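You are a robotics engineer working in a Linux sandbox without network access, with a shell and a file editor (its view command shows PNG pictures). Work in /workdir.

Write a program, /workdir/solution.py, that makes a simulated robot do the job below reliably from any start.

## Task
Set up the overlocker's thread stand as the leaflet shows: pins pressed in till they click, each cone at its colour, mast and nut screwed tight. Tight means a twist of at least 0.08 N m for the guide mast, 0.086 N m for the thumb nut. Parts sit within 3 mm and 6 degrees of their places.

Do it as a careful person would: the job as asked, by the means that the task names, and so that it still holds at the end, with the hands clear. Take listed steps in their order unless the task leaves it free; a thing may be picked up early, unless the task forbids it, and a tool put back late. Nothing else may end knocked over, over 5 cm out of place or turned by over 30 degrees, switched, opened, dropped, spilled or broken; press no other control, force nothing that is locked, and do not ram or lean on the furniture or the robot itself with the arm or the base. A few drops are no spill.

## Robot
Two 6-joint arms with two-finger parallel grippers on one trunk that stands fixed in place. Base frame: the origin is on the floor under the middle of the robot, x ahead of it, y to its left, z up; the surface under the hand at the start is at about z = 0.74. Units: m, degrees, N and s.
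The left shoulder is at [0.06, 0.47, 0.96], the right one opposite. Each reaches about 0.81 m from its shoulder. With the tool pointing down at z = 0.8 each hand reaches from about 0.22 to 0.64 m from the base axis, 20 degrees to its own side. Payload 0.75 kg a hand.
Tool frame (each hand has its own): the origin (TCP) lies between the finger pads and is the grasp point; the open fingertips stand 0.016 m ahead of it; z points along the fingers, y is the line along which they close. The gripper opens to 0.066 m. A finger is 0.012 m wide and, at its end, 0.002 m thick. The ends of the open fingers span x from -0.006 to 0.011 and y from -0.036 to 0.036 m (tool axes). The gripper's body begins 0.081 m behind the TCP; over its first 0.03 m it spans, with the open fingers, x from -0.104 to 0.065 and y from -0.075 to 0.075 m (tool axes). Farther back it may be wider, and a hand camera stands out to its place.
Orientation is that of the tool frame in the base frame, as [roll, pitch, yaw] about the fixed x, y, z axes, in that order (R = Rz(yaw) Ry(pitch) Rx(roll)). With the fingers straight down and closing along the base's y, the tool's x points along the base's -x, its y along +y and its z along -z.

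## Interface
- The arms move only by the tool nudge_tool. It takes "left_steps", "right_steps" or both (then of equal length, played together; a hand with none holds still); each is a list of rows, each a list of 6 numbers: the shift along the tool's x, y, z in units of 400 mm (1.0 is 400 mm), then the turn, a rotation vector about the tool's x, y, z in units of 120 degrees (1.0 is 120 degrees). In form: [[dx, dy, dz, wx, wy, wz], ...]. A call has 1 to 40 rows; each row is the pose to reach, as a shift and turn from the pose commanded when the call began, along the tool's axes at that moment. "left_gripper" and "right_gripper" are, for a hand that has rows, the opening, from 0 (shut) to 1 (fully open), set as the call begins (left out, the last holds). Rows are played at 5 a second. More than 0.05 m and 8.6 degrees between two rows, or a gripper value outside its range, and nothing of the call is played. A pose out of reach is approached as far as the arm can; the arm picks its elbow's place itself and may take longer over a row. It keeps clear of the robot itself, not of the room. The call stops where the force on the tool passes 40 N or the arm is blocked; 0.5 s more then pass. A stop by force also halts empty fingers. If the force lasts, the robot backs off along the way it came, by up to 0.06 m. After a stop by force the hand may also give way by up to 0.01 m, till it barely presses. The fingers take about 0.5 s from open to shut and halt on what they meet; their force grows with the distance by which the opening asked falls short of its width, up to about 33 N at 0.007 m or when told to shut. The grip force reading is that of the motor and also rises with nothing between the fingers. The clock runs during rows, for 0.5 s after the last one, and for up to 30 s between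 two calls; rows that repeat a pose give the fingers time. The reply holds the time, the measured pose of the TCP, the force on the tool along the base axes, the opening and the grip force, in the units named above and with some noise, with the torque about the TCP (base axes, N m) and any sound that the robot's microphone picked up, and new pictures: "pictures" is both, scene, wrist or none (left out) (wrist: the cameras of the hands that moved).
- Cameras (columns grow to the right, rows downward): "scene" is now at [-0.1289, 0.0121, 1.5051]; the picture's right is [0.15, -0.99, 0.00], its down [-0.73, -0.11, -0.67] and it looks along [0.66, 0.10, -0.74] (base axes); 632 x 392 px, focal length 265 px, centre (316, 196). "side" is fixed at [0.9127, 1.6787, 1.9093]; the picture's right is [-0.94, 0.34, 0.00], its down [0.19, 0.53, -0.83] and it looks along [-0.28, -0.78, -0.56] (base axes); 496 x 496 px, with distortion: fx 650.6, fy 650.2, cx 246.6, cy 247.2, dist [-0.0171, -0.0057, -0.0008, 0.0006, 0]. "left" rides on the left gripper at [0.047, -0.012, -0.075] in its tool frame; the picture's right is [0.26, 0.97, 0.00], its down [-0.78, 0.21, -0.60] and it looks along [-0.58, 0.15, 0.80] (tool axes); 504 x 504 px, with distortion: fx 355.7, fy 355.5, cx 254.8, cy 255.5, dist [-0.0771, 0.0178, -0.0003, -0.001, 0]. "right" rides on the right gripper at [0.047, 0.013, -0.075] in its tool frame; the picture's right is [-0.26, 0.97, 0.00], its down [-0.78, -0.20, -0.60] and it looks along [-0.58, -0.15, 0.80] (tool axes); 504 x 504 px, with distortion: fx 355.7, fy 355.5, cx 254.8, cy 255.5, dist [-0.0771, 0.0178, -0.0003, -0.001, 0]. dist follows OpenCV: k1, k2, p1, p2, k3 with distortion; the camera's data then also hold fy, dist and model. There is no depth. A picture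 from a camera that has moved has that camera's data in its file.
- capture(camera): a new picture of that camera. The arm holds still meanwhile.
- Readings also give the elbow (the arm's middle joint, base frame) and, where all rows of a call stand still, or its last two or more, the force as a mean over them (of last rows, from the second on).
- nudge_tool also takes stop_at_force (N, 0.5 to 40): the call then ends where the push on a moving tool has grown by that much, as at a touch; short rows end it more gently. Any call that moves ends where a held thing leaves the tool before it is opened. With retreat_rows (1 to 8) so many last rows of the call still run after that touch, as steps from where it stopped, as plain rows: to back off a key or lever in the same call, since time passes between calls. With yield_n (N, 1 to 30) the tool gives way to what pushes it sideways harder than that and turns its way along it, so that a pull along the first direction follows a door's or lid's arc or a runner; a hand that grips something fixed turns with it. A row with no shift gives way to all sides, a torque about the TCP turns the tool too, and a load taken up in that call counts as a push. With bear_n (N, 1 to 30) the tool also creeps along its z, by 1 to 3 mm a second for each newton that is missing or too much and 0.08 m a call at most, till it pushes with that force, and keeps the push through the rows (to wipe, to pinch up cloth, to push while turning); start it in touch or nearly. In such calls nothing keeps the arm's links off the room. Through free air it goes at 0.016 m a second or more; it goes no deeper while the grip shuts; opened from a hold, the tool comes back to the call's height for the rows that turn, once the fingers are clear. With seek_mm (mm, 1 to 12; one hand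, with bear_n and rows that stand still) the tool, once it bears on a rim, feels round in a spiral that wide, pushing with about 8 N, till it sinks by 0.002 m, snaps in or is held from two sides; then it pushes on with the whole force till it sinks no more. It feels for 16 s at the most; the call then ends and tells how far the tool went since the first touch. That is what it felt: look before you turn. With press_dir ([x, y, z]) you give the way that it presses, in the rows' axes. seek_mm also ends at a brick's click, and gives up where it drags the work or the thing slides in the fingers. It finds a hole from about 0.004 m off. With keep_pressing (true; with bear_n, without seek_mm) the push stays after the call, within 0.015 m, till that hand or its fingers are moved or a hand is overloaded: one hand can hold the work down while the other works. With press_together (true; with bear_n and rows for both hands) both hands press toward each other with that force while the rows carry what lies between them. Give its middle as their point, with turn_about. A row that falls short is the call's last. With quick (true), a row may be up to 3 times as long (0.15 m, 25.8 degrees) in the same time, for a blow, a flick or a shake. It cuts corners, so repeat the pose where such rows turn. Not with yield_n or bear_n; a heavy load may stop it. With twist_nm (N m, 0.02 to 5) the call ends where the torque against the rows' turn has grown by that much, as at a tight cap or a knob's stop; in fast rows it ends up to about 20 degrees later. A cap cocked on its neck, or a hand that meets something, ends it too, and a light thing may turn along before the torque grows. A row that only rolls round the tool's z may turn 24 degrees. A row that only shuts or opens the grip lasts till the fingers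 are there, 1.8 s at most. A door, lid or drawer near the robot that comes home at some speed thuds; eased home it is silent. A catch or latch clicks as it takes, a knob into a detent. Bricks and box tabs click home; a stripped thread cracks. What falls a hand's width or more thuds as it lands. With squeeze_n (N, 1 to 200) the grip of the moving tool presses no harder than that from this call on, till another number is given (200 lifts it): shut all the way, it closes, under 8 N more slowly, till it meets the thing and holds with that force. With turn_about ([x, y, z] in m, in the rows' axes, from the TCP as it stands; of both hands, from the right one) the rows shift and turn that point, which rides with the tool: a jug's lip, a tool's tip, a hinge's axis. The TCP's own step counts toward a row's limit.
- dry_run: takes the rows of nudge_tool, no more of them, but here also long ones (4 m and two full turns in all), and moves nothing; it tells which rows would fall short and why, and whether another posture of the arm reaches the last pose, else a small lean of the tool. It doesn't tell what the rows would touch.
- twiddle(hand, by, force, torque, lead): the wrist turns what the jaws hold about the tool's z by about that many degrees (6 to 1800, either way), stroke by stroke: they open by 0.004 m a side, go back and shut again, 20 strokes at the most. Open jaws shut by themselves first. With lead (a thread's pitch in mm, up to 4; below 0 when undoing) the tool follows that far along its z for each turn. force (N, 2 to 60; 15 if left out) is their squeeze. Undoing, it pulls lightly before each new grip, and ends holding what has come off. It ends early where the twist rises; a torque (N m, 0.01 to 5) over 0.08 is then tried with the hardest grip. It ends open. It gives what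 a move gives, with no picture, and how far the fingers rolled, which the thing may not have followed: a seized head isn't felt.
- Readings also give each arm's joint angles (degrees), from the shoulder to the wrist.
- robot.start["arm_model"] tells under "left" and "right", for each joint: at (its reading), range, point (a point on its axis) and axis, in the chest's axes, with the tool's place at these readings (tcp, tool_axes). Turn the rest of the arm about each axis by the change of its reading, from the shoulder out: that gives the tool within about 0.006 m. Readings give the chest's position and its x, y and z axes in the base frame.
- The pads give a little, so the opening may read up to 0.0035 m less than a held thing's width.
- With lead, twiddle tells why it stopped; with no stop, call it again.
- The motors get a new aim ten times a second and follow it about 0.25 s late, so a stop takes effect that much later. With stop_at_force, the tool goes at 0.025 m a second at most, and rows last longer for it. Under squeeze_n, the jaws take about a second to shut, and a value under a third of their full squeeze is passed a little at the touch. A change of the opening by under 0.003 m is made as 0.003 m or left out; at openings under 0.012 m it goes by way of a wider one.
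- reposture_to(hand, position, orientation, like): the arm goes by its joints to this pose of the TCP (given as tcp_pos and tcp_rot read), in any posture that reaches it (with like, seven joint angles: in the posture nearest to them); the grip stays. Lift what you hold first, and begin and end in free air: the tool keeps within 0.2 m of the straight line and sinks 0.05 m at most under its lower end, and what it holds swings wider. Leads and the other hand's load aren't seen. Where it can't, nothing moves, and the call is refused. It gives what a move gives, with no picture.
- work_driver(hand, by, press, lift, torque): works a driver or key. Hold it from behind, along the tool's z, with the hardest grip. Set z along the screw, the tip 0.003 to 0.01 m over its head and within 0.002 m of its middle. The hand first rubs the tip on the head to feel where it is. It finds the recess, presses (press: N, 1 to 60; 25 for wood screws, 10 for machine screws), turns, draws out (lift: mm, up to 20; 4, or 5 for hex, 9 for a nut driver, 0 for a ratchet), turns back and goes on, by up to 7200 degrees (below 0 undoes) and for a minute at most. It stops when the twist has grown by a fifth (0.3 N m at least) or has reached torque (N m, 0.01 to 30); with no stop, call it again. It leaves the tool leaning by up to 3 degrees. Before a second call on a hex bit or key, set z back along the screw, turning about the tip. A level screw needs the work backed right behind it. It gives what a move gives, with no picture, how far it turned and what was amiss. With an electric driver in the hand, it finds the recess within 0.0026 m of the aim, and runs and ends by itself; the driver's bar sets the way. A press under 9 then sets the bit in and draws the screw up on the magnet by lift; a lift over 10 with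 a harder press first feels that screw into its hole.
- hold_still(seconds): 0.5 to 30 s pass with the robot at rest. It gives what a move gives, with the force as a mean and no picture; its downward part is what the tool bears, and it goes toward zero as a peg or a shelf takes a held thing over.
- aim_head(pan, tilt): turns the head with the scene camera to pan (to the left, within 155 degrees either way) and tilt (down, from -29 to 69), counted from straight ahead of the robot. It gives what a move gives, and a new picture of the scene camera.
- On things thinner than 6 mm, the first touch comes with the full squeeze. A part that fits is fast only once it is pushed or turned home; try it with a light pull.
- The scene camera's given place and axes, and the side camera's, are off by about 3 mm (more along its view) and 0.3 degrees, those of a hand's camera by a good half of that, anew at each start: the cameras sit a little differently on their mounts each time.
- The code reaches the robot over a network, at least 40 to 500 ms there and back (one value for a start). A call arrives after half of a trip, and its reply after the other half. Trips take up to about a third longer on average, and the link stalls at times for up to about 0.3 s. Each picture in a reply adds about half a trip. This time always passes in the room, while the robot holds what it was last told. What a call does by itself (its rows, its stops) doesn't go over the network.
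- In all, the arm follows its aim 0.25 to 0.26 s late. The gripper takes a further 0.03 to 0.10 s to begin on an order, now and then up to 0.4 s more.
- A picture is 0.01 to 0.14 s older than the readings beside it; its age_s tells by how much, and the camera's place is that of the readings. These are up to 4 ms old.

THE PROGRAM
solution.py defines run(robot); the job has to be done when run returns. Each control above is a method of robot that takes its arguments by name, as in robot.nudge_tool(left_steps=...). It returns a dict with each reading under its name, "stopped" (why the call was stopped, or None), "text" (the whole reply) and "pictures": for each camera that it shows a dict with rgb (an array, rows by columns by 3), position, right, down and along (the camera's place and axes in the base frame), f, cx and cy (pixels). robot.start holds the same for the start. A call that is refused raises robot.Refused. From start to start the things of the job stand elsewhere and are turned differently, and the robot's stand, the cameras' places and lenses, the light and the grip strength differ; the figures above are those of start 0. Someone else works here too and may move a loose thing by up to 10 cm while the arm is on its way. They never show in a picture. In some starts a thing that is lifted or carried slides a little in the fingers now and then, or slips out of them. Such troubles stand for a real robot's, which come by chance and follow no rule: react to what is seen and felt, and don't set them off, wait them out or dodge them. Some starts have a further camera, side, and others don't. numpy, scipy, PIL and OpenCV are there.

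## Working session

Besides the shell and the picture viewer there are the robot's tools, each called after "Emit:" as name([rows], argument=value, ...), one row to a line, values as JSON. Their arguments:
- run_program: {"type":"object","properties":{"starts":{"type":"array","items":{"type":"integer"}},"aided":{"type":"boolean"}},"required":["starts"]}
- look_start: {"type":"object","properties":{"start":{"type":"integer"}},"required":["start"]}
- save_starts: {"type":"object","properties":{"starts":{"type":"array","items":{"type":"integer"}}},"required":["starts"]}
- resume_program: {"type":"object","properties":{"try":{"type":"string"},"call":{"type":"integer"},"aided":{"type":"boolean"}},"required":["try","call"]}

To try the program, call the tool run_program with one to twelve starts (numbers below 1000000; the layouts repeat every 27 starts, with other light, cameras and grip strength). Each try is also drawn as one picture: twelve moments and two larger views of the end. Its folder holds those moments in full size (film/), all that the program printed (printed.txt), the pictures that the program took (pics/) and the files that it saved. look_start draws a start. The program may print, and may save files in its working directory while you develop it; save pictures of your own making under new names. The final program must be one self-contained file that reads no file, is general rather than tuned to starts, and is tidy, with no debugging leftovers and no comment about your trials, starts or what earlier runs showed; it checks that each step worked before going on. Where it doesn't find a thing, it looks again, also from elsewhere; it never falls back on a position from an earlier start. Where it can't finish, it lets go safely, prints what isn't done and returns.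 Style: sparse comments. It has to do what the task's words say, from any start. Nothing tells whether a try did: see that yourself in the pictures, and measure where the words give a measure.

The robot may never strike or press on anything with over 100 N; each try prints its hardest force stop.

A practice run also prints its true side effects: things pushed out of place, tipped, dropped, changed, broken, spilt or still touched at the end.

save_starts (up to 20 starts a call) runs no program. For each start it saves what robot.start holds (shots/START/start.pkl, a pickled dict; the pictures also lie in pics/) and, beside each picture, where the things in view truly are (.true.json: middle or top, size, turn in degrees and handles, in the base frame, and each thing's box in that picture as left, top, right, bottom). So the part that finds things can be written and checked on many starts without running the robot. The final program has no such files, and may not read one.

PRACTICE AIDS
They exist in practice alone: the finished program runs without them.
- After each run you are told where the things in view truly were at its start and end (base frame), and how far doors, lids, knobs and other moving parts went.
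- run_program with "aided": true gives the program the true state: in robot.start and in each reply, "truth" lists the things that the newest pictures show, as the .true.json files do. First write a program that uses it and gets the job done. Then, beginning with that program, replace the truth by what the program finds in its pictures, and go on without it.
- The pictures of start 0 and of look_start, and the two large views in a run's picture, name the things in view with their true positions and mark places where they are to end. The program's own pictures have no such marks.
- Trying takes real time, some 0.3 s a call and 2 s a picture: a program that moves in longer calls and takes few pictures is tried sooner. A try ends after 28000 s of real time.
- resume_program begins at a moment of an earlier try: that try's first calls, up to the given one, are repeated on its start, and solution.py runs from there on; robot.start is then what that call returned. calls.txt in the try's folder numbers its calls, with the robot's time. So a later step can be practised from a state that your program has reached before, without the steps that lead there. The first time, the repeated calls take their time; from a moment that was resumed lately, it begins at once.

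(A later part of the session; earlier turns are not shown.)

```bash
cd /workdir && ls src tools bak && wc -l src/*.py && cat build.sh
```

```text
bak:
final_061.py
src_028
src_032
src_039
src_042
src_043
src_044
src_047
src_051
src_054
src_055
src_058
src_058b
src_060
src_061
src_071
src_2051

src:
a_geom.py
b_arm.py
c_view.py
d_parts.py
dev.py
e_find.py
f_plan.py
g_hands.py
h_room.py
i_handle.py
j_job.py

tools:
calib1.py
calib2.py
cam.py
e10.py
e108.py
e108c.py
e11.py
e12.py
e13.py
e14.py
e15.py
e16.py
e17.py
e18.py
e19.py
e2.py
e3.py
e30.py
e4.py
e40.py
e41.py
e42.py
e43.py
e5.py
e50.py
e51.py
e6.py
e60.py
e61.py
e62.py
e63.py
e7.py
e8.py
e9.py
ecommon.py
endcheck.py
endpics.py
exp_base.py
fit0.py
held.py
held2.py
held3.py
inhand.py
j0.py
j1.py
j2.py
j3.py
j4.py
j5.py
kin.py
kv.py
lay.py
mont.py
off.py
rooms.py
sag.py
showv.py
sim.py
simall.sh
simlie.py
simlie2.py
sq.py
stiff.py
sub.py
tab.py
tries.py
unused.py
   124 src/a_geom.py
   223 src/b_arm.py
   221 src/c_view.py
   175 src/d_parts.py
   121 src/dev.py
   220 src/e_find.py
   192 src/f_plan.py
   103 src/g_hands.py
   358 src/h_room.py
   417 src/i_handle.py
   289 src/j_job.py
  2443 total
#!/bin/bash
# no args: final (lines ending in #D stripped); args: dev build with experiment files
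cd /workdir
if [ -z "$1" ]; then cat src/[a-z]_*.py | grep -v '#D$' > solution.py; else cat src/[a-z]_*.py src/dev.py "$@" > solution.py; fi
python3 -m py_compile solution.py && rm -rf __pycache__
```

```bash
cd /workdir && ./build.sh && wc solution.py && python3 tools/unused.py; cat src/j_job.py
```

```text
  2281  14858 115355 solution.py
unused run
attrs never read set()
locals base_rim {'eye'}
locals base_model {'eye'}
longest line 135 lines >140: 0
# ---------------------------------------------------------------- the job

# Height of the grip, width there, opening, squeeze and twist for screwing.
SCREWS = {"mast": (0.1975, 0.021, 0.036, 60, 0.15), "nut": (0.015, 0.03, 0.046, 13, 0.12)}
# After so many turns a part should be tight, so the fingers may be slipping and grip harder.
TURNS = 7
# How much the guide's droop lessens while the nut comes down on it by one turn.
DROOP_PER_TURN = 2.6 * RAD
# How far the guide is set ahead, since the tightening nut takes it along.
LEAD = 1.0 * RAD


class Job(Handler):
    """Takes the leaflet's steps."""

    def shift_base(self):
        """Clears the way and pulls the base to where the arms can work on it from above."""
        for _ in range(6):
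            poses, in_way = self.plan_shift()
            note("shift", round(remoteness(self.base.pose, self.arms), 1), poses and round(remoteness(poses[-1], self.arms), 1), [str(p) for p in in_way], self.reply["clock"])  #D
            if not poses or remoteness(self.base.pose, self.arms) < remoteness(poses[-1], self.arms) + 1.5:
                break
            lane = np.min([off_base(pose, GRID) for pose in poses], 0) < 0.012
            for part in in_way:
                self.set_aside(part, *self.plan_aside(part, part.target(poses[-1]), lane))
            self.drag(poses[-1](STUD))
            self.find_base()
        self.base.fast = True

    def fetch(self, kind):
        """Picks up a part for the open seat that is hardest to serve. Returns the arm that holds it."""
        options = []
        for pin in self.loose("pin"):
            if kind == "pin" and pin.lying:
                self.choose_end(pin)
        for slot, seat in enumerate(SEATS[kind]):
            if slot not in self.seated(kind):
                parts = self.loose(kind, COLOURS[slot] if kind == "cone" else None)
                if not parts:
                    raise Trouble(f"a {kind} is not to be seen")
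                options.append(min([(*self.choose(part, self.base.pose @ seat), part, slot, parts) for part in parts], key=first))
        cost, arm, grip, part, slot, parts = max(options, key=first)
        note("fetch", kind, slot, [round(float(cost), 1)], self.reply["clock"])  #D
        if cost > 5 and (kind not in RODS or cost == np.inf):
            target = self.base.pose @ SEATS[kind][slot]
            handy = min(parts, key=lambda p: self.choose(p, None)[0] + 10 * norm(p.pose.p - target.p))
            plan = self.plan_aside(handy, target)
            if plan[0] + 3 < cost:
                self.set_aside(part := handy, *plan)
                cost, arm, grip = self.choose(part, target)
                note("fetch", kind, slot, [round(float(cost), 1)], self.reply["clock"])  #D
            if cost == np.inf:
                self.make_room(handy)
                raise Trouble(f"no {kind} can be taken to its place")
        self.pick(arm, part, grip)
        part.slot = slot
        return arm

    def mount(self, kind):
        arm = next((arm for arm in self.arms if arm.held), None) or self.fetch(kind)
        part, slot = arm.held, arm.held.slot
        seat = SEATS[kind][slot]
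        target, watcher = self.thread(arm, seat, self.seated("pin")[slot] if kind == "holder" else None)
        if kind == "pin":
            part.fast = self.press(arm, arm.hold(UP * HANDLING[kind].height), target.p, 21)
            if not part.fast:
                self.measure_hold(arm, self.glance(arm, [arm, watcher]))
                if part.pose.p[2] > target.p[2] + 0.007 or part.pose.lean > 4 * RAD:
                    raise Trouble("the pin has jammed")
        elif kind not in SCREWS:
            self.lower(arm, target)
        self.release(arm, HANDLING[kind].opening)
        if not self.sitting(part.put(self.base, slot), self.glance(arm, [arm, watcher], kind)):
            part.seat, part.fast = None, False
            raise Trouble(f"the {part} has not stayed in its place")
        note("  left", part, against(self, part, part.pose))  #D

    def press(self, arm, point, hole, limit):
        """Bears down harder and harder, with a point of the tool steered over the hole. Returns whether something clicked."""
        tool, aim, snaps, lead = arm.pose(), arm.aim, self.snaps, np.zeros(3)
        for force in np.arange(3, 42, 2.5):
            lead[:2] = np.clip(lead[:2] + 0.7 * (hole - arm.pose()(point))[:2], -0.012, 0.012)
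            give = arm.jacobian(arm.q, arm.pose().p) @ arm.give(arm.q, -UP * force)
            if self.send({arm: [aim.moved(give[:3] + lead, give[3:])] * 3}):
                break
            note("  press", force, (arm.pose()(point) - np.r_[hole[:2], tool(point)[2]]) * 1e3, lead[:2] * 1e3, arm.force)  #D
            if self.snaps > snaps or tool.p[2] - arm.pose().p[2] > 0.013 or arm.force[2] > limit:
                break
        self.relax(arm)
        return self.snaps > snaps

    def tamp(self, pin):
        """Presses a pin home from above with the fingertips, when it is too tight for the pads' friction."""
        top, options = pin.pose(UP * 0.09), []
        for arm in self.arms:
            space = self.space(arm, touch=[pin], alone=True)
            for skew, tilt in product(range(-90, 91, 15), range(0, 51, 5)):
                tip = np.array([0.004 + min(tilt, 10) * 0.0003, 0, 0.0158])
                tool = Pose(top, tool_axes(arm.heading(top) + skew * RAD, tilt * RAD)) @ Pose(-tip)
                options.append((space.cost([tool, tool.moved(UP * 0.025)], 0.004) + (tilt / 15) ** 2, arm, tool, tip))
        cost, arm, tool, tip = min(options, key=first)
        note("tamp", round(cost, 1), arm.name, round(np.arccos(-tool.axis[2] * 0.9999) / RAD))  #D
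        if cost == np.inf:
            raise Trouble("the pin is out of reach")
        self.go_home(self.other(arm))
        self.move(arm, tool.moved(UP * 0.025), 0.002)
        fit = self.sitting(pin, self.glance(arm, [arm, self.post_watcher(arm, top - UP * 0.02, arm.camera().p)]))
        if not fit:
            raise Trouble("the pin is not in its hole")
        seen = fit.pose(UP * 0.09)
        home = norm(seen - top) < 0.004
        seen[:2] += 0.3 * (top - seen)[:2]
        self.line(arm, tool.moved(seen - top + UP * 0.012), 0.008)
        self.creep(arm, tip, seen + UP * 0.001, -UP)
        pin.fast = self.press(arm, tip, top, 31) or home and abs(arm.pose()(tip)[2] - top[2]) < 0.0012
        note("  tamped", (arm.pose()(tip) - top) * 1e3, pin.fast)  #D
        self.line(arm, arm.pose().moved(UP * 0.03))
        if not pin.fast:
            raise Trouble("the pin has not clicked")

    def screw(self, part, angle):
        """Turns a part in strokes of the upright hand. It is fast once the twist has stopped two strokes running."""
        height, width, opening, squeeze, twist = SCREWS[part.kind]
        point = part.pose.p + UP * height
        arm = min(self.arms, key=lambda a: norm((point - a.shoulder)[:2]))
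        tilt = np.clip((norm((point - arm.shoulder)[:2]) - 0.495) / WRIST, 0, 8 * RAD)
        tool = Pose(point, tool_axes(arm.heading(point), tilt)) @ Pose(-PAD * [0, 1, 1])
        pivot, stops, there = PAD * [0, 1, 1], 0, True
        self.go_home(self.other(arm))
        self.move(arm, tool.moved(UP * 0.022), OPEN, [part])
        while there and stops < 2 and (angle > RAD or stops):
            swing = 24 * RAD if stops else min(angle / 2, 150 * RAD)
            self.roll(arm, -swing, 24 * RAD, **{arm.name + "_gripper": opening / OPEN})
            miss = arm.pose()(pivot) - point
            if norm(miss[:2]) > 0.002 or not -0.006 < miss[2] < 0.002:
                self.close_in(arm, tool @ Pose(R=rz(-swing)), pivot)
            self.grip(arm, 0, 7, squeeze_n=squeeze + 4 * np.clip(part.turns - TURNS, 0, 5))
            there = abs(arm.opening + 0.001 - width) < 0.004
            if there:
                self.roll(arm, swing, (4 if stops else 10) * RAD, twist_nm=twist)
                stops = stops + 1 if "torque grew" in self.reply["text"] else 0
                angle, part.turns = angle - 2 * swing, part.turns + swing / np.pi
            if stops == 2:
                # At a stop the hand springs back and takes the part along; a short plain turn makes up for it.
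                self.roll(arm, 12 * RAD - arm.side * arm.q[5], 2 * RAD)
            note("  stroke", round(swing / RAD), miss * 1e3, arm.opening, self.reply[arm.name + "_moment"][2], round(-arm.side * arm.q[5] / RAD), (arm.pose()(pivot) - point) * 1e3, stops)  #D
            self.grip(arm, opening, 2)
            stops and self.look(arm) and note("    ", against(self, part, part.pose), [(t["name"][-4:], t["yaw"], t["tilt"]) for t in self.robot.truth if t["name"] in ("guide mast", "thumb nut", "thread guide")])  #D
        part.fast = stops == 2
        self.line(arm, arm.pose().moved(UP * 0.02))
        self.grip(arm, OPEN, 1)
        if not there:
            raise Trouble(f"the {part} is not on its thread")

    def tighten(self, part):
        self.screw(part, 16 * np.pi)
        if not part.fast:
            raise Trouble(f"the {part} does not get tight")

    def sight_guide(self, guide):
        """Looks how far the guide is turned against the base, and how far it droops."""
        points = guide.pose([[x, BAR, GUIDE_TOP] for x in (-0.03, 0, 0.03)])
        others = [p for p in self.parts if p.kind in ("guide", "nut", "mast")]
        for arm in sorted(self.arms, key=lambda arm: norm(arm.shoulder - guide.pose.p)):
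            self.go_home(self.other(arm))
            if self.post(arm, points, None, OPEN, others, 55 * RAD, 0.24):
                fit = self.fit_guide(guide, self.look(arm))
                angle = wrap(fit.pose.yaw - self.base.pose.yaw)
                note("  askew", fit.count, round(fit.share, 2), round(angle / RAD, 1), fit.doubt[3:] / RAD, against(self, guide, fit.pose))  #D
                if fit.share > 0.5:
                    return angle, fit.pose.lean
        raise Trouble("the guide is not to be seen")

    def clamp(self, guide, nut):
        """Screws the nut down bit by bit. It takes the guide along as it meets it, so the guide is set straight in between."""
        swung = False
        for _ in range(32):
            askew, droop = self.sight_guide(guide)
            if nut.fast:
                if abs(askew) > 6 * RAD:
                    print("Not done: the guide is clamped askew.")
                guide.fast = True
                return
            if swung := abs(askew - LEAD) > (10 if droop > 3.5 * RAD else 4 if swung else 1.5) * RAD:
                self.swing_guide(guide)
            else:
                self.screw(nut, 2 * np.pi * np.clip(droop / DROOP_PER_TURN - 1, 0.55, 1.3))
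        raise Trouble("the nut does not get tight")

    def swing_guide(self, guide):
        """The fingers go astride the guide's bar and lead it over the cones."""
        target, options = self.base.pose @ SEATS["guide"][0] @ Pose(R=rz(LEAD)), []
        angle = wrap(target.yaw - guide.pose.yaw)
        poses = [guide.pose.moved(0, UP * a) for a in np.linspace(0, np.clip(angle, -0.8, 0.8), 4)]
        for arm in self.arms:
            space = self.space(arm, touch=[guide], alone=True)
            for x, heading, tilt in product((-0.09, -0.06, -0.03, 0.03, 0.06, 0.09), (0, np.pi), range(-30, 56, 10)):
                grip = Pose((x, BAR, 0.004), tool_axes(heading, tilt * RAD)) @ Pose(-PAD)
                tools = [pose @ grip @ Pose(-UP * back) for pose in poses[::3] for back in (APPROACH, 0)]
                options.append((space.cost(tools, 0.036) + (tilt / 40) ** 2 + 0.06 / abs(x), arm, grip))
        cost, arm, grip = min(options, key=first)
        note("swing", round(cost, 1), arm.name, grip(PAD), round(np.arccos(-grip.axis[2] * 0.9999) / RAD))  #D
        if cost == np.inf:
            raise Trouble("the guide is out of reach")
        self.go_home(self.other(arm))
        self.move(arm, guide.pose @ grip @ Pose(-UP * APPROACH), 0.036)
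        self.close_in(arm, guide.pose @ grip)
        self.grip(arm, 0.017, 3, squeeze_n=5)
        for pose in poses[1:]:
            self.line(arm, pose @ grip, 0.004, learn=False)
        for _ in range(6):
            miss = (pose @ grip)(PAD) - arm.pose()(PAD)
            note("    lead", miss * 1e3, round(miss @ pose.R[:, 1] * 1e3, 1), arm.force, arm.opening)  #D
            if abs(miss @ pose.R[:, 1]) < 0.0007:
                break
            self.shift(arm, 0.8 * miss)
        guide.seat, guide.pose = self.base.pose.inv() @ pose, pose
        self.relax(arm)
        self.release(arm, 0.036)

    def roll(self, arm, angle, step, **options):
        """Rolls the hand about its own axis to an angle of the last joint."""
        by = angle + arm.side * arm.q[5]
        n = int(abs(by) / step) + 1
        return self.send({arm: [arm.aim @ Pose(R=rz(by * min(k / n, 1))) for k in range(1, n + 2)]}, **options)

    def next_step(self):
        """What is to be done next, as words and as a call; None when all is done."""
        if self.clear is None:
            return "find the parts", self.first_look
        for part in self.loose():
            if part.lying and part.kind in ("mast", "holder", "nut") and len(self.free_arms()) == 2:
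                return f"stand the {part} up", partial(self.stand_up if part.kind == "mast" else self.tip_up, part)
        if not self.base.fast:
            return "bring the base into reach", self.shift_base
        for kind, seats in SEATS.items():
            seated = self.seated(kind)
            for part in seated.values():
                if kind == "pin" and not part.fast:
                    return f"press pin {len(seated)} home", partial(self.tamp, part)
            if len(seated) < len(seats):
                return f"put {kind} {len(seated) + 1} of {len(seats)} in its place", partial(self.mount, kind)
            if kind == "mast" and not seated[0].fast:
                return "screw the mast tight", partial(self.tighten, seated[0])
            if kind == "nut" and not (guide := self.seated("guide")[0]).fast:
                return "screw the nut tight", partial(self.clamp, guide, seated[0])
        return None

    def recover(self):
        """Gets the hands free and finds everything anew. An upright rod stays in the hand."""
        self.rise()
        for arm in self.arms:
            if part := arm.held:
                entry = (self.base.pose @ SEATS[part.kind][part.slot or 0])(UP * HANDLING[part.kind].drop)
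                if norm((entry - part.pose.p)[:2]) < 0.015 and part.pose.p[2] < entry[2] + 0.015:
                    self.hover(arm, entry)
                if part.kind in RODS and part.slot is not None and not part.fallen:
                    self.bring(arm, Pose((0.42, 0.38 * arm.side, 0.92)), 0.01)
                    return self.find_base()
                self.put_away(arm)
        if self.clear is not None:
            self.look_round()

    def leave(self):
        """Sets down what is still held, and takes the hands away."""
        for action in [partial(self.put_away, arm) for arm in self.arms if arm.held] + [self.rise] * 2:
            try:
                action()
            except (Trouble, ValueError, self.robot.Refused) as trouble:
                print(f"On leaving: {trouble}.")


def run(robot):
    job, failures, upset = Job(robot), Counter(), False
    while step := job.next_step():
        words, action = step
        try:
            (job.recover if upset else action)()
            upset = False
        except (Trouble, ValueError, robot.Refused) as trouble:
            print(f"Trying to {words}: {trouble}.")
            for arm in job.arms:
                arm.failed.append(arm.pose())
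            upset = True
            failures[words] += 1
            if failures[words] > 7:
                print(f"Not done: {words}, and all that follows.")
                break
    job.leave()
```

```bash
cd /workdir && cat src/i_handle.py
```

```text
# ---------------------------------------------------------------- picking and placing


class Handler(Room):
    """Picks parts up and sets them down."""

    def choose(self, part, target, arms=None):
        """The cheapest way to take a part to a target pose: cost, arm and grip."""
        how, best = HANDLING[part.kind], (np.inf, None, None)
        pose = part.pose.moved(UP * 0.004 * part.lying)
        for arm in arms or self.arms:
            here, there = self.space(arm, touch=[part], alone=True), self.space(arm, without=[part], alone=True)
            for cost, grip in sorted(grips(part), key=first):
                if cost < best[0]:
                    extra, tool = best_turn(here, part.kind, grip, pose, how.lift)
                    if target and cost + extra < best[0]:
                        extra += best_turn(there, part.kind, grip, target, how.drop + 0.02)[0]
                    if cost + extra < best[0]:
                        best = cost + extra, arm, pose.inv() @ tool
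        return best

    def choose_end(self, pin):
        """A pin is alike at both ends, so one that lies may be stood up either way."""
        cost, pose = self.choose(pin, None)[0], pin.pose
        pin.pose = pose @ Pose(UP * LENGTH["pin"], rx(np.pi))
        if cost < self.choose(pin, None)[0] + 2:
            pin.pose = pose

    def post(self, arm, points, other=None, opening=OPEN, without=(), pitch=45 * RAD, distance=0.19):
        """Takes a hand to where its camera sees the points well. Returns whether there is such a place."""
        screens = np.vstack([self.balls(*without), self.other_balls(arm)])
        pose = self.space(arm).viewpoint(points, distance, opening, screens, other, pitch)
        if pose:
            self.move(arm, pose, opening)
        return bool(pose)

    def post_watcher(self, arm, point, across):
        """Lets the other hand watch a point that the arm works at, across the line from an eye. Returns that hand, or None."""
        near = [p for p in self.parts if p is arm.held or p.kind == "guide" or norm((p.pose.p - point)[:2]) < 0.012]
        points, watcher = point + np.outer([-0.005, 0.005, 0.015], UP), self.other(arm)
        return watcher if self.post(watcher, points, across, OPEN, [self.base, *near], 30 * RAD) else None

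    def grasp(self, arm, part, grip, squeeze):
        """Looks at a part from near by, and shuts the fingers on it."""
        how, views = HANDLING[part.kind], []
        ready = grip.moved(-grip.axis * APPROACH)
        self.go_home(self.other(arm))
        if part.kind in (*RODS, "guide") or part.fallen:
            points = part.pose(np.linspace(grip(PAD), grip(PAD) - UP * min(0.04, how.height), 3))
            if self.post(arm, points, (part.pose @ ready)(arm.mount.p), OPEN, [part], 35 * RAD):
                views += self.look(arm)
        self.move(arm, part.pose @ ready, how.opening)
        views += self.look(arm)
        fit = locate(part, views, 0.01)
        note("pick", part, arm.name, "tilt", round(np.arccos(-grip.axis[2] * 0.99999) / RAD), fit and (fit.count, round(fit.share, 2), part.pose.to(fit.pose)[:3] * 1e3, against(self, part, fit.pose)), part.colour and share_of(views, part.colour, part.pose(np.outer([0.02, 0.035, 0.05], UP))))  #D
        keep(self, "pick", part, views, fit)  #D
        if not fit or fit.share < 0.45 or not part.has_colour(views):
            raise Trouble(f"the {part} is not where it was")
        part.pose = fit.pose
        tool = part.pose @ grip
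        if part.lying:
            tool.p[2] += max(TABLE + 0.001 - tool(FINGER)[:, 2].min(), 0)
        self.close_in(arm, tool)
        self.grip(arm, 0, 15 if squeeze < 8 else 7, squeeze_n=squeeze)
        note("  gripped", arm.opening, self.reply[arm.name + "_grasp_force"], (arm.pose()(PAD) - tool(PAD)) * 1e3)  #D
        if abs(arm.opening + 0.001 - part.width(grip(PAD)[2])) > 0.004:
            self.release(arm, how.opening)
            raise Trouble(f"the {part} is not in the fingers")
        arm.held, arm.hold = part, arm.pose().inv() @ part.pose
        arm.hold.p[1] -= arm.hold(grip(PAD))[1]

    def pick(self, arm, part, grip):
        how = HANDLING[part.kind]
        self.grasp(arm, part, grip, how.squeeze)
        self.line(arm, arm.pose().moved((part.pose.axis if part.kind in RODS and not part.fallen else UP) * how.lift), 0.008)

    def stand_up(self, mast):
        """Takes the lying mast near its top, so loosely that it swings upright as it is lifted, and stands it on the table."""
        options, heading = [], np.arctan2(mast.pose.axis[1], mast.pose.axis[0])
        for arm in self.arms:
            space = self.space(arm, touch=[mast], alone=True)
            for neck, way, tilt, cant, share in product((0.145, 0.18), (0, np.pi), range(-56, 57, 8), range(-30, 31, 10), (0, 0.5, 1)):
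                point, R = mast.pose(UP * neck) - UP * 0.001, tool_axes(heading + way, tilt * RAD)
                tool = Pose(point, turn(mast.pose.axis * cant * RAD) @ R) @ Pose(-PAD)
                top = Pose(point + share * (mast.pose.p - point) + UP * (neck + 0.02), R) @ Pose(-PAD)
                cost = space.cost([tool, tool @ Pose(-UP * APPROACH), top], 0.036) + 3 * (R[:, 0] @ mast.pose.axis > 0) + 30 * neck
                options.append((cost + (tilt / 30) ** 2 + (cant / 15) ** 2 + abs(share - 0.5), arm, neck, tool, top))
        cost, arm, neck, tool, top = min(options, key=first)
        note("stand up", mast, round(cost, 1), arm.name, round(np.arccos(-tool.axis[2] * 0.99999) / RAD), round(np.arcsin(tool.R[2, 1]) / RAD))  #D
        if cost == np.inf:
            self.make_room(mast)
            raise Trouble("the fallen mast can't be taken up")
        self.grasp(arm, mast, mast.pose.inv() @ tool, 4)
        if self.line(arm, top, 0.005):
            self.line(arm, top, 0.005)
        self.grip(arm, 0, 7, squeeze_n=200)
        mast.pose = Pose(arm.pose()(PAD) - UP * neck)
        arm.hold = arm.pose().inv() @ mast.pose
        watcher = self.other(arm)
        posted = self.post(watcher, mast.pose(np.outer([0, 0.04, 0.09], UP)), arm.camera().p, OPEN, [mast], 25 * RAD, 0.25)
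        if self.measure_hold(arm, self.glance(arm, [arm, posted and watcher])).share < 0.4:
            raise Trouble("the mast is not to be seen in the fingers")
        self.put_away(arm)

    def tip_up(self, part):
        """Takes a lying holder or nut by its side and sets it on its rim, so steeply that it falls on its foot."""
        how, pose, options = HANDLING[part.kind], part.pose.moved(UP * 0.004), []
        for arm in self.arms:
            space = self.space(arm, touch=[part], alone=True)
            for tilt in np.r_[-80:-44:5, 45:101:5]:
                lean = max(tilt - 55, -35 - tilt, 0)
                grip = Pose(UP * how.height, tool_axes(0, tilt * RAD)) @ Pose(-PAD)
                cost, tool = best_turn(space, part.kind, grip, pose, how.lift)
                options.append((cost + (lean / 20) ** 2, arm, tool, lean * RAD))
        cost, arm, tool, lean = min(options, key=first)
        note("tip", round(cost, 1), arm.name, round(lean / RAD), tool and tool.axis)  #D
        if cost == np.inf:
            self.make_room(part)
            raise Trouble(f"the fallen {part} can't be taken up")
        self.pick(arm, part, grip := pose.inv() @ tool)
        rim = level(grip.axis) * PROFILES[part.kind][0][1]
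        self.lay_down(arm, part.pose @ Pose(rim, turn(cross(unit(rim), UP) * lean)) @ Pose(-rim))
        fit = locate(part, self.look(arm), 0.025)
        note("  tipped", fit and (fit.count, round(fit.share, 2), (fit.pose.p - part.pose.p) * 1e3, against(self, part, fit.pose)))  #D
        if not fit or fit.share < 0.45:
            raise Trouble(f"the {part} has not come to stand")
        part.pose = fit.pose

    def close_in(self, arm, tool, point=PAD):
        for back in (0.022, 0.009):
            self.line(arm, tool.moved(-tool.axis * back), 0.008)
        if self.creep(arm, point, tool(point), tool.axis) < -0.004:
            self.line(arm, tool.moved(-tool.axis * APPROACH))
            raise Trouble("something is in the fingers' way")

    def release(self, arm, opening):
        arm.held = None
        self.grip(arm, opening, 3)
        tool = arm.pose()
        self.line(arm, tool.moved(-tool.axis * APPROACH))

    def anchor(self, view, arm, kind):
        """A hand's view of the arm's work, shifted so that it sees the seat for a kind of part in its known place."""
        eye = view.arm
        if eye is not arm:
            side = np.sign(arm.pose().inv()(eye.camera().p)[1])
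            view = view.without(arm.pose()((FINGER[:12] + [0, arm.opening / 2, 0]) * [1, side, 1]), 0.001)
        model = {"guide": mast_model, "nut": stud_model}.get(kind)
        pose = self.base.pose @ Pose(STUD) if model else self.base.pose
        clear = view.without(arm.held.balls()[:, :3], 0.004) if arm.held and kind != "guide" else view
        fit = Fit(model or self.unhidden(self.base), [clear], pose, np.r_[[0.0015] * 3, [0.001] * 3], (6, 3, 2.5))
        note("    anchor", view.arm.name, fit.count, round(fit.share, 2), (fit.pose.p - pose.p) * 1e3)  #D
        if fit.count > 12 and fit.share > 0.3:
            eye.drift = pose @ fit.pose.inv()
        if eye.drift:
            view.pose, view.anchored = eye.drift @ view.pose, True
        return view

    def peek(self, arm):
        """The hand steps aside to see past the part that it holds. Returns the views that it gets."""
        tool, space, load = arm.pose(), self.space(arm), arm.held.balls(arm.hold)
        sides = [tool.moved(tool.R @ [-0.012, y, 0] * [1, 1, 0] + UP * 0.005) for y in (-0.045, 0.045)]
        cost, side = min([(space.cost([side], arm.opening) + max(0.01 - space.gap(arm.solve(side), arm.opening, load), 0) * 1e3, side)
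                          for side in sides if arm.solve(side) is not None], key=first, default=(np.inf, None))
        note("  peek", round(cost, 1))  #D
        if cost > 20:
            return []
        self.line(arm, side)
        view = self.glance(arm, [arm], arm.held.kind)[0].without(arm.held.balls()[:, :3], 0.005)
        self.line(arm, tool)
        return [view]

    def glance(self, arm, eyes, kind=None):
        return [self.anchor(view, arm, kind) for view in self.look(*filter(None, eyes))]

    def measure_hold(self, arm, views):
        """Finds how the held part lies in the fingers: it may have slid, or swung about their closing line."""
        part, tool, views = arm.held, arm.pose(), [view.carried(arm) for view in views]
        pivot = tool.R[:, 1]
        about, step = swing(part.pose, tool(PAD), pivot), 0.001 / max(HANDLING[part.kind].height, 0.04)
        changes = lattice((about, 8 * step, step), (slide(unit(cross(pivot, UP))), 0.003, 0.001),
                          (Z, 0.008, 0.002), (slide(pivot), 0.002, 0.001))

        def fitted(guess):
            return Fit(part.model, views, guess, np.r_[[0.003] * 3, [0.05] * 3], (4, 3, 2.5))

        fit, moved = fitted(part.pose), fitted(search(part.model, views, part.pose, changes)[0])
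        fit = moved if moved.count > 1.04 * fit.count else fit
        if fit.share < 0.5:
            note("  held?", fit.count, round(fit.share, 2))  #D
            guesses = [Pose(tool(PAD), turn(pivot * a)) @ Pose(-tool(PAD)) @ part.pose for a in np.arange(-96, 97, 4) * RAD]
            found = [search(part.model, views, guess, lattice((swing(guess, tool(PAD), pivot), 2 * RAD, step),
                                                              (slide(guess.axis), 0.024, 0.003),
                                                              (slide(cross(pivot, guess.axis)), 0.004, 0.002))) for guess in guesses]
            wide = fitted(search(part.model, views, max(found, key=lambda f: f[1])[0], changes)[0])
            fit = wide if wide.share > max(0.45, 1.3 * fit.share) and wide.count > fit.count else fit
        note("  held", fit.count, round(fit.share, 2), part.pose.to(fit.pose)[:3] * 1e3, part.pose.to(fit.pose)[3:] / RAD, against(self, part, fit.pose))  #D
        keep(self, "held", part, views, fit)  #D
        if fit.share > 0.35:
            part.pose, arm.hold = fit.pose, tool.inv() @ fit.pose
        return fit

    def measure_lean(self, arm, pin, views):
        """A pin has some play in its hole."""
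        views = [view.without(arm.held.balls()[:, :3], 0.005) for view in views] + self.peek(arm)
        model, leans = pin.above(0.016), lattice((ROLL, 0.05, 0.008), (PITCH, 0.05, 0.008))
        upright = Pose(pin.pose.p, self.base.pose.R)
        fit = Fit(model, views, search(model, views, upright, leans)[0], np.r_[[0.0003] * 3, [0.03] * 3], (3, 2.5))
        note("  lean", fit.count, round(fit.share, 2), fit.doubt[3:5] / RAD, upright.to(fit.pose)[3:5] / RAD, against(self, pin, fit.pose))  #D
        keep(self, "lean", pin, views, fit)  #D
        if fit.count <= 12:
            raise Trouble("the pin is not to be seen")
        return fit.pose

    def bring(self, arm, target, height):
        """Carries the held part to a height over the target, and returns the target turned to suit the hand."""
        space = self.space(arm, alone=True)
        space.least = 0.002
        cost, tool = best_turn(space, arm.held.kind, arm.hold.inv(), target, height)
        if cost == np.inf:
            raise Trouble(f"the {arm.held} can't be brought to its place")
        self.move(arm, tool.moved(UP * height))
        return tool @ arm.hold

    def thread(self, arm, seat, pin=None):
        """Lowers the held part into or over its place, far enough to be guided by it.

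        Returns the seat's pose and the hand that has watched."""
        part, kind, how = arm.held, arm.held.kind, HANDLING[arm.held.kind]
        target = self.bring(arm, self.base.pose @ seat, how.drop + 0.022)
        entry, tries = target.moved(UP * how.drop), 0
        watcher = self.post_watcher(arm, entry.p, arm.camera().p)

        def over(height):
            self.line(arm, entry.moved(UP * height) @ arm.hold.inv(), 0.008)

        for _ in range(7):
            views = self.glance(arm, [arm, watcher], kind)
            if watcher and not any(view.anchored for view in views):
                raise Trouble(f"the place of the {part} is not where it was")
            if self.measure_hold(arm, views).share < 0.25:
                part.slot = None
                raise Trouble(f"the {part} is not to be seen in the fingers")
            if part.pose.lean > 15 * RAD:
                raise Trouble(f"the {part} has swung in the fingers")
            if part.pose.lean > 4 * RAD:
                over(0.022)
                continue
            if pin:
                entry.p = self.measure_lean(arm, pin, views)(UP * 0.09)
            elif kind == "guide" and not views[0].anchored:
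                self.peek(arm)
                self.measure_hold(arm, views := self.glance(arm, [arm, watcher], kind))
            blind = kind == "mast" or kind == "pin" and not shown(views[0], part.pose.p)
            if watcher and (blind or tries) and self.post_watcher(arm, entry.p, views[1].pose.p):
                views += self.glance(arm, [watcher], kind)
                if blind and level(views[1].pose.p - entry.p) @ level(views[2].pose.p - entry.p) < 0.8:
                    del views[0]
                self.measure_hold(arm, views)
            over(0.012)
            if self.enter(arm, watcher, entry.p + rz(2.4 * tries) @ [0.0007 * np.sqrt(max(tries - 1, 0)), 0, 0]):
                return target, watcher
            tries += 1
            self.hover(arm, entry.p)
        raise Trouble(f"the {part} won't go into its place")

    def hover(self, arm, entry):
        """Lifts the held part straight up till it is clear of the entry."""
        self.line(arm, arm.pose().moved(UP * (entry[2] + 0.022 - arm.held.pose.p[2])), 0.008)

    def enter(self, arm, watcher, entry):
        """Feels whether the held part's foot gets past the entry, then looks that it has not just given way in the fingers."""
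        part = arm.held
        depth = self.creep(arm, arm.hold.p, entry, -UP, 0.004, part.kind != "cone")
        note("  try", (part.pose.p - entry) * 1e3, arm.force)  #D
        if not 0.0027 < depth < 0.011:
            return False
        if part.kind in ("pin", "cone"):
            return True
        self.shift(arm, UP * (depth - min(HANDLING[part.kind].drop - 0.005, 0.009)), 3)
        self.measure_hold(arm, self.glance(arm, [arm, watcher], part.kind))
        note("  in", (part.pose.p - entry) * 1e3, arm.force)  #D
        return entry[2] - part.pose.p[2] > 0.0035

    def lower(self, arm, target):
        """Lowers the held part to the target."""
        self.line(arm, arm.pose().moved(target.p + UP * 0.009 - arm.held.pose.p), 0.006, learn=False)
        self.creep(arm, arm.hold.p, target.p + UP * 0.001, -UP, fine=arm.held.kind == "cone")
        note("  down", (arm.held.pose.p - target.p) * 1e3, arm.force)  #D

    def plan_aside(self, part, target, keep_off=False):
        """The best free spot on the table from which a part can be taken to the target: cost, arm, grip and spot."""
        home, best = part.pose, (np.inf, None, None, None)
        for yaw in target.yaw + np.array([0, -0.8, 0.8]) if part.kind == "guide" else [home.yaw]:
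            points, room = self.spots(part, yaw, keep_off)
            rough = (np.maximum(0.04 - room, 0) / 0.012) ** 2
            rough += (np.maximum(np.min([norm((points - arm.shoulder)[:, :2]) for arm in self.arms], 0) - 0.56, 0) / 0.02) ** 2
            for place in home.p, target.p:
                shoulder = min((arm.shoulder for arm in self.arms), key=lambda shoulder: norm(shoulder - place))
                rough += (np.maximum(abs(norm((points - shoulder)[:, :2]) - 0.44) - 0.1, 0) / 0.06) ** 2
            for _ in range(20):
                if rough.min(initial=np.inf) < best[0]:
                    k = np.argmin(rough)
                    spot = Pose(points[k], rz(yaw))
                    cost, arm, grip = self.choose(part, spot)
                    part.pose = spot
                    cost += 0.5 * rough[k] + self.choose(part, target)[0]
                    part.pose, best = home, min(best, (cost, arm, grip, spot), key=first)
                    rough[norm(points - spot.p) < 0.04] = np.inf
        return best

    def set_aside(self, part, cost, arm, grip, spot):
        note("aside", part, round(cost, 1), arm and arm.name, spot and spot.p)  #D
        if cost == np.inf:
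            raise Trouble(f"there is no free spot for the {part}")
        self.pick(arm, part, grip)
        self.put_down(arm, spot)

    def make_room(self, part):
        """Sets aside the nearest neighbour, since it may keep the hand from the part."""
        balls, round_it = part.balls()[:, :3], norm((GRID - part.middle)[..., :2]) < 0.22
        near = [(norm(p.balls()[:, None, :3] - balls).min(), p) for p in self.loose() if p is not part and p.kind not in RODS]
        for gap, other in sorted(near, key=first):
            if gap < 0.12 and (plan := self.plan_aside(other, other.target(self.base.pose), round_it))[0] < np.inf:
                return self.set_aside(other, *plan)

    def put_down(self, arm, spot):
        part = arm.held
        spot = self.bring(arm, spot, 0.025)
        watcher = self.post_watcher(arm, spot.p + UP * 0.02, arm.camera().p) if part.kind in RODS else None
        for height in (0.016, 0.008) if watcher else (0.008,):
            self.measure_hold(arm, self.glance(arm, [arm, watcher]) if watcher else self.look(arm))
            self.line(arm, spot.moved(UP * height) @ arm.hold.inv(), 0.008)
        self.creep(arm, arm.hold.p, spot.p + UP * 0.001, -UP)
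        self.release(arm, HANDLING[part.kind].opening)
        part.pose = flat(*part.pose.p[:2], part.pose.yaw)

    def nearest_spot(self, arm):
        """The nearest spot for the held part that is free and handy, or None."""
        part, options = arm.held, []
        space, (points, room) = self.space(arm, alone=True), self.spots(part, part.pose.yaw)
        rough = 10 * norm(points - part.pose.p) + (np.maximum(0.05 - room, 0) / 0.015) ** 2
        rough += 30 * np.maximum(norm((points - arm.shoulder)[:, :2]) - 0.56, 0)
        if part.kind in RODS:
            rough += 30 * np.maximum(norm(points - self.other(arm).shoulder) - 0.85, 0)
        for k in np.argsort(rough)[:400:8]:
            spot = Pose(points[k], rz(part.pose.yaw))
            options.append((rough[k] + best_turn(space, part.kind, arm.hold.inv(), spot, 0.025)[0], spot))
        cost, spot = min(options, key=first, default=(np.inf, None))
        note("put away", part, round(cost, 1), spot and spot.p)  #D
        return spot if cost < np.inf else None

    def put_away(self, arm):
        """Stands the held part on the table. One that has swung too far for that is laid down as it hangs."""
        self.go_home(self.other(arm))
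        if spot := self.nearest_spot(arm):
            return self.put_down(arm, spot)
        balls = arm.held.balls()
        self.lay_down(arm, flat(*balls[:, :2].mean(0), arm.held.pose.yaw, (balls[:, 2] - balls[:, 3]).min()))

    def lay_down(self, arm, pose):
        """Sets the held part on the table as if it had this pose, and lets it settle."""
        part, arm.hold = arm.held, arm.pose().inv() @ pose
        if not (spot := self.nearest_spot(arm)):
            raise Trouble(f"there is no free spot for the {part}")
        self.lower(arm, self.bring(arm, spot, 0.025))
        self.release(arm, HANDLING[part.kind].opening)
        part.pose = flat(*part.pose.p[:2], part.pose.yaw)

    def drag(self, goal):
        """Pulls the base by its stud toward a point, if possible along the line on which the fingers close."""
        start, best = self.base.pose(STUD + UP * 0.008), (np.inf, None, None, None)
        shift = (goal - start) * [1, 1, 0]
        for arm in self.arms:
            space = self.space(arm, touch=[self.base], alone=True)
            for share, skew, tilt in product((1, 0.6, 0.3), range(-90, 91, 15), range(-30, 51, 5)):
                tool = Pose(start, tool_axes(arm.heading(start) + skew * RAD, tilt * RAD)) @ Pose(-PAD)
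                along = tool.R[:, 1] @ unit(shift)
                cost = pull_cost(arm, start, shift * share) + (tilt / 35) ** 2 - 3 * along ** 2 + 15 - 12 * share
                if cost < best[0]:
                    poses = [tool.moved(-tool.axis * APPROACH)] + [tool.moved(shift * share * k) for k in np.linspace(0, 1.05, 5)]
                    best = min(best, (cost + space.cost(poses, 0.03), arm, tool, shift * share), key=first)
        cost, arm, tool, shift = best
        note("drag", round(cost, 1), arm and arm.name, shift, tool and round(np.arccos(-tool.axis[2] * 0.9999) / RAD))  #D
        if cost == np.inf:
            raise Trouble("the base's stud is out of reach")
        self.go_home(self.other(arm))
        self.move(arm, tool.moved(-tool.axis * APPROACH), 0.03)
        if not self.base_in_place(self.look(arm)):
            raise Trouble("the base is not where it was")
        self.close_in(arm, tool)
        self.grip(arm, 0, 6, squeeze_n=200)
        tool = arm.pose()
        self.haul(arm, shift)
        self.set_base(dragged(self.base.pose, (arm.pose().p - tool.p) * [1, 1, 0])[-1])
        self.relax(arm)
        self.release(arm, 0.03)

    def haul(self, arm, shift):
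        """Draws the hand in steadily, with the soft waist led ahead as far as keeps the hand on its line."""
        tool, way, q = arm.pose(), unit(shift), arm.q
        across, n = cross(way, UP), int(norm(shift) / 0.009) + 1
        lead = -4.2 * RAD * arm.side * (way @ rz(arm.heading(tool.p))[:, 1])
        for shares in np.linspace(0, 1, 8 * n + 1)[1:].reshape(n, 8):
            path = [arm.solve(tool.moved((shift + 0.009 * way) * share - 0.004 * UP), q) for share in shares]
            if any(q is None for q in path) or self.play({arm: [q - arm.lag(q, 0) + lead * np.eye(6)[0] for q in path]}):
                break
            q, off = path[-1], (arm.pose().p - tool.p) @ across
            note("    haul", round((arm.pose().p - tool.p) @ way * 1e3), round(off * 1e3), round(lead / RAD, 1), arm.force, arm.opening)  #D
            if abs(off) > 0.015 or arm.opening < 0.003:
                break
            lead = np.clip(lead + 1.2 * arm.side * off, -4.6 * RAD, 4.6 * RAD)

    def relax(self, arm):
        self.play({arm: [arm.q - arm.lag(arm.q, 0)] * 2})
```

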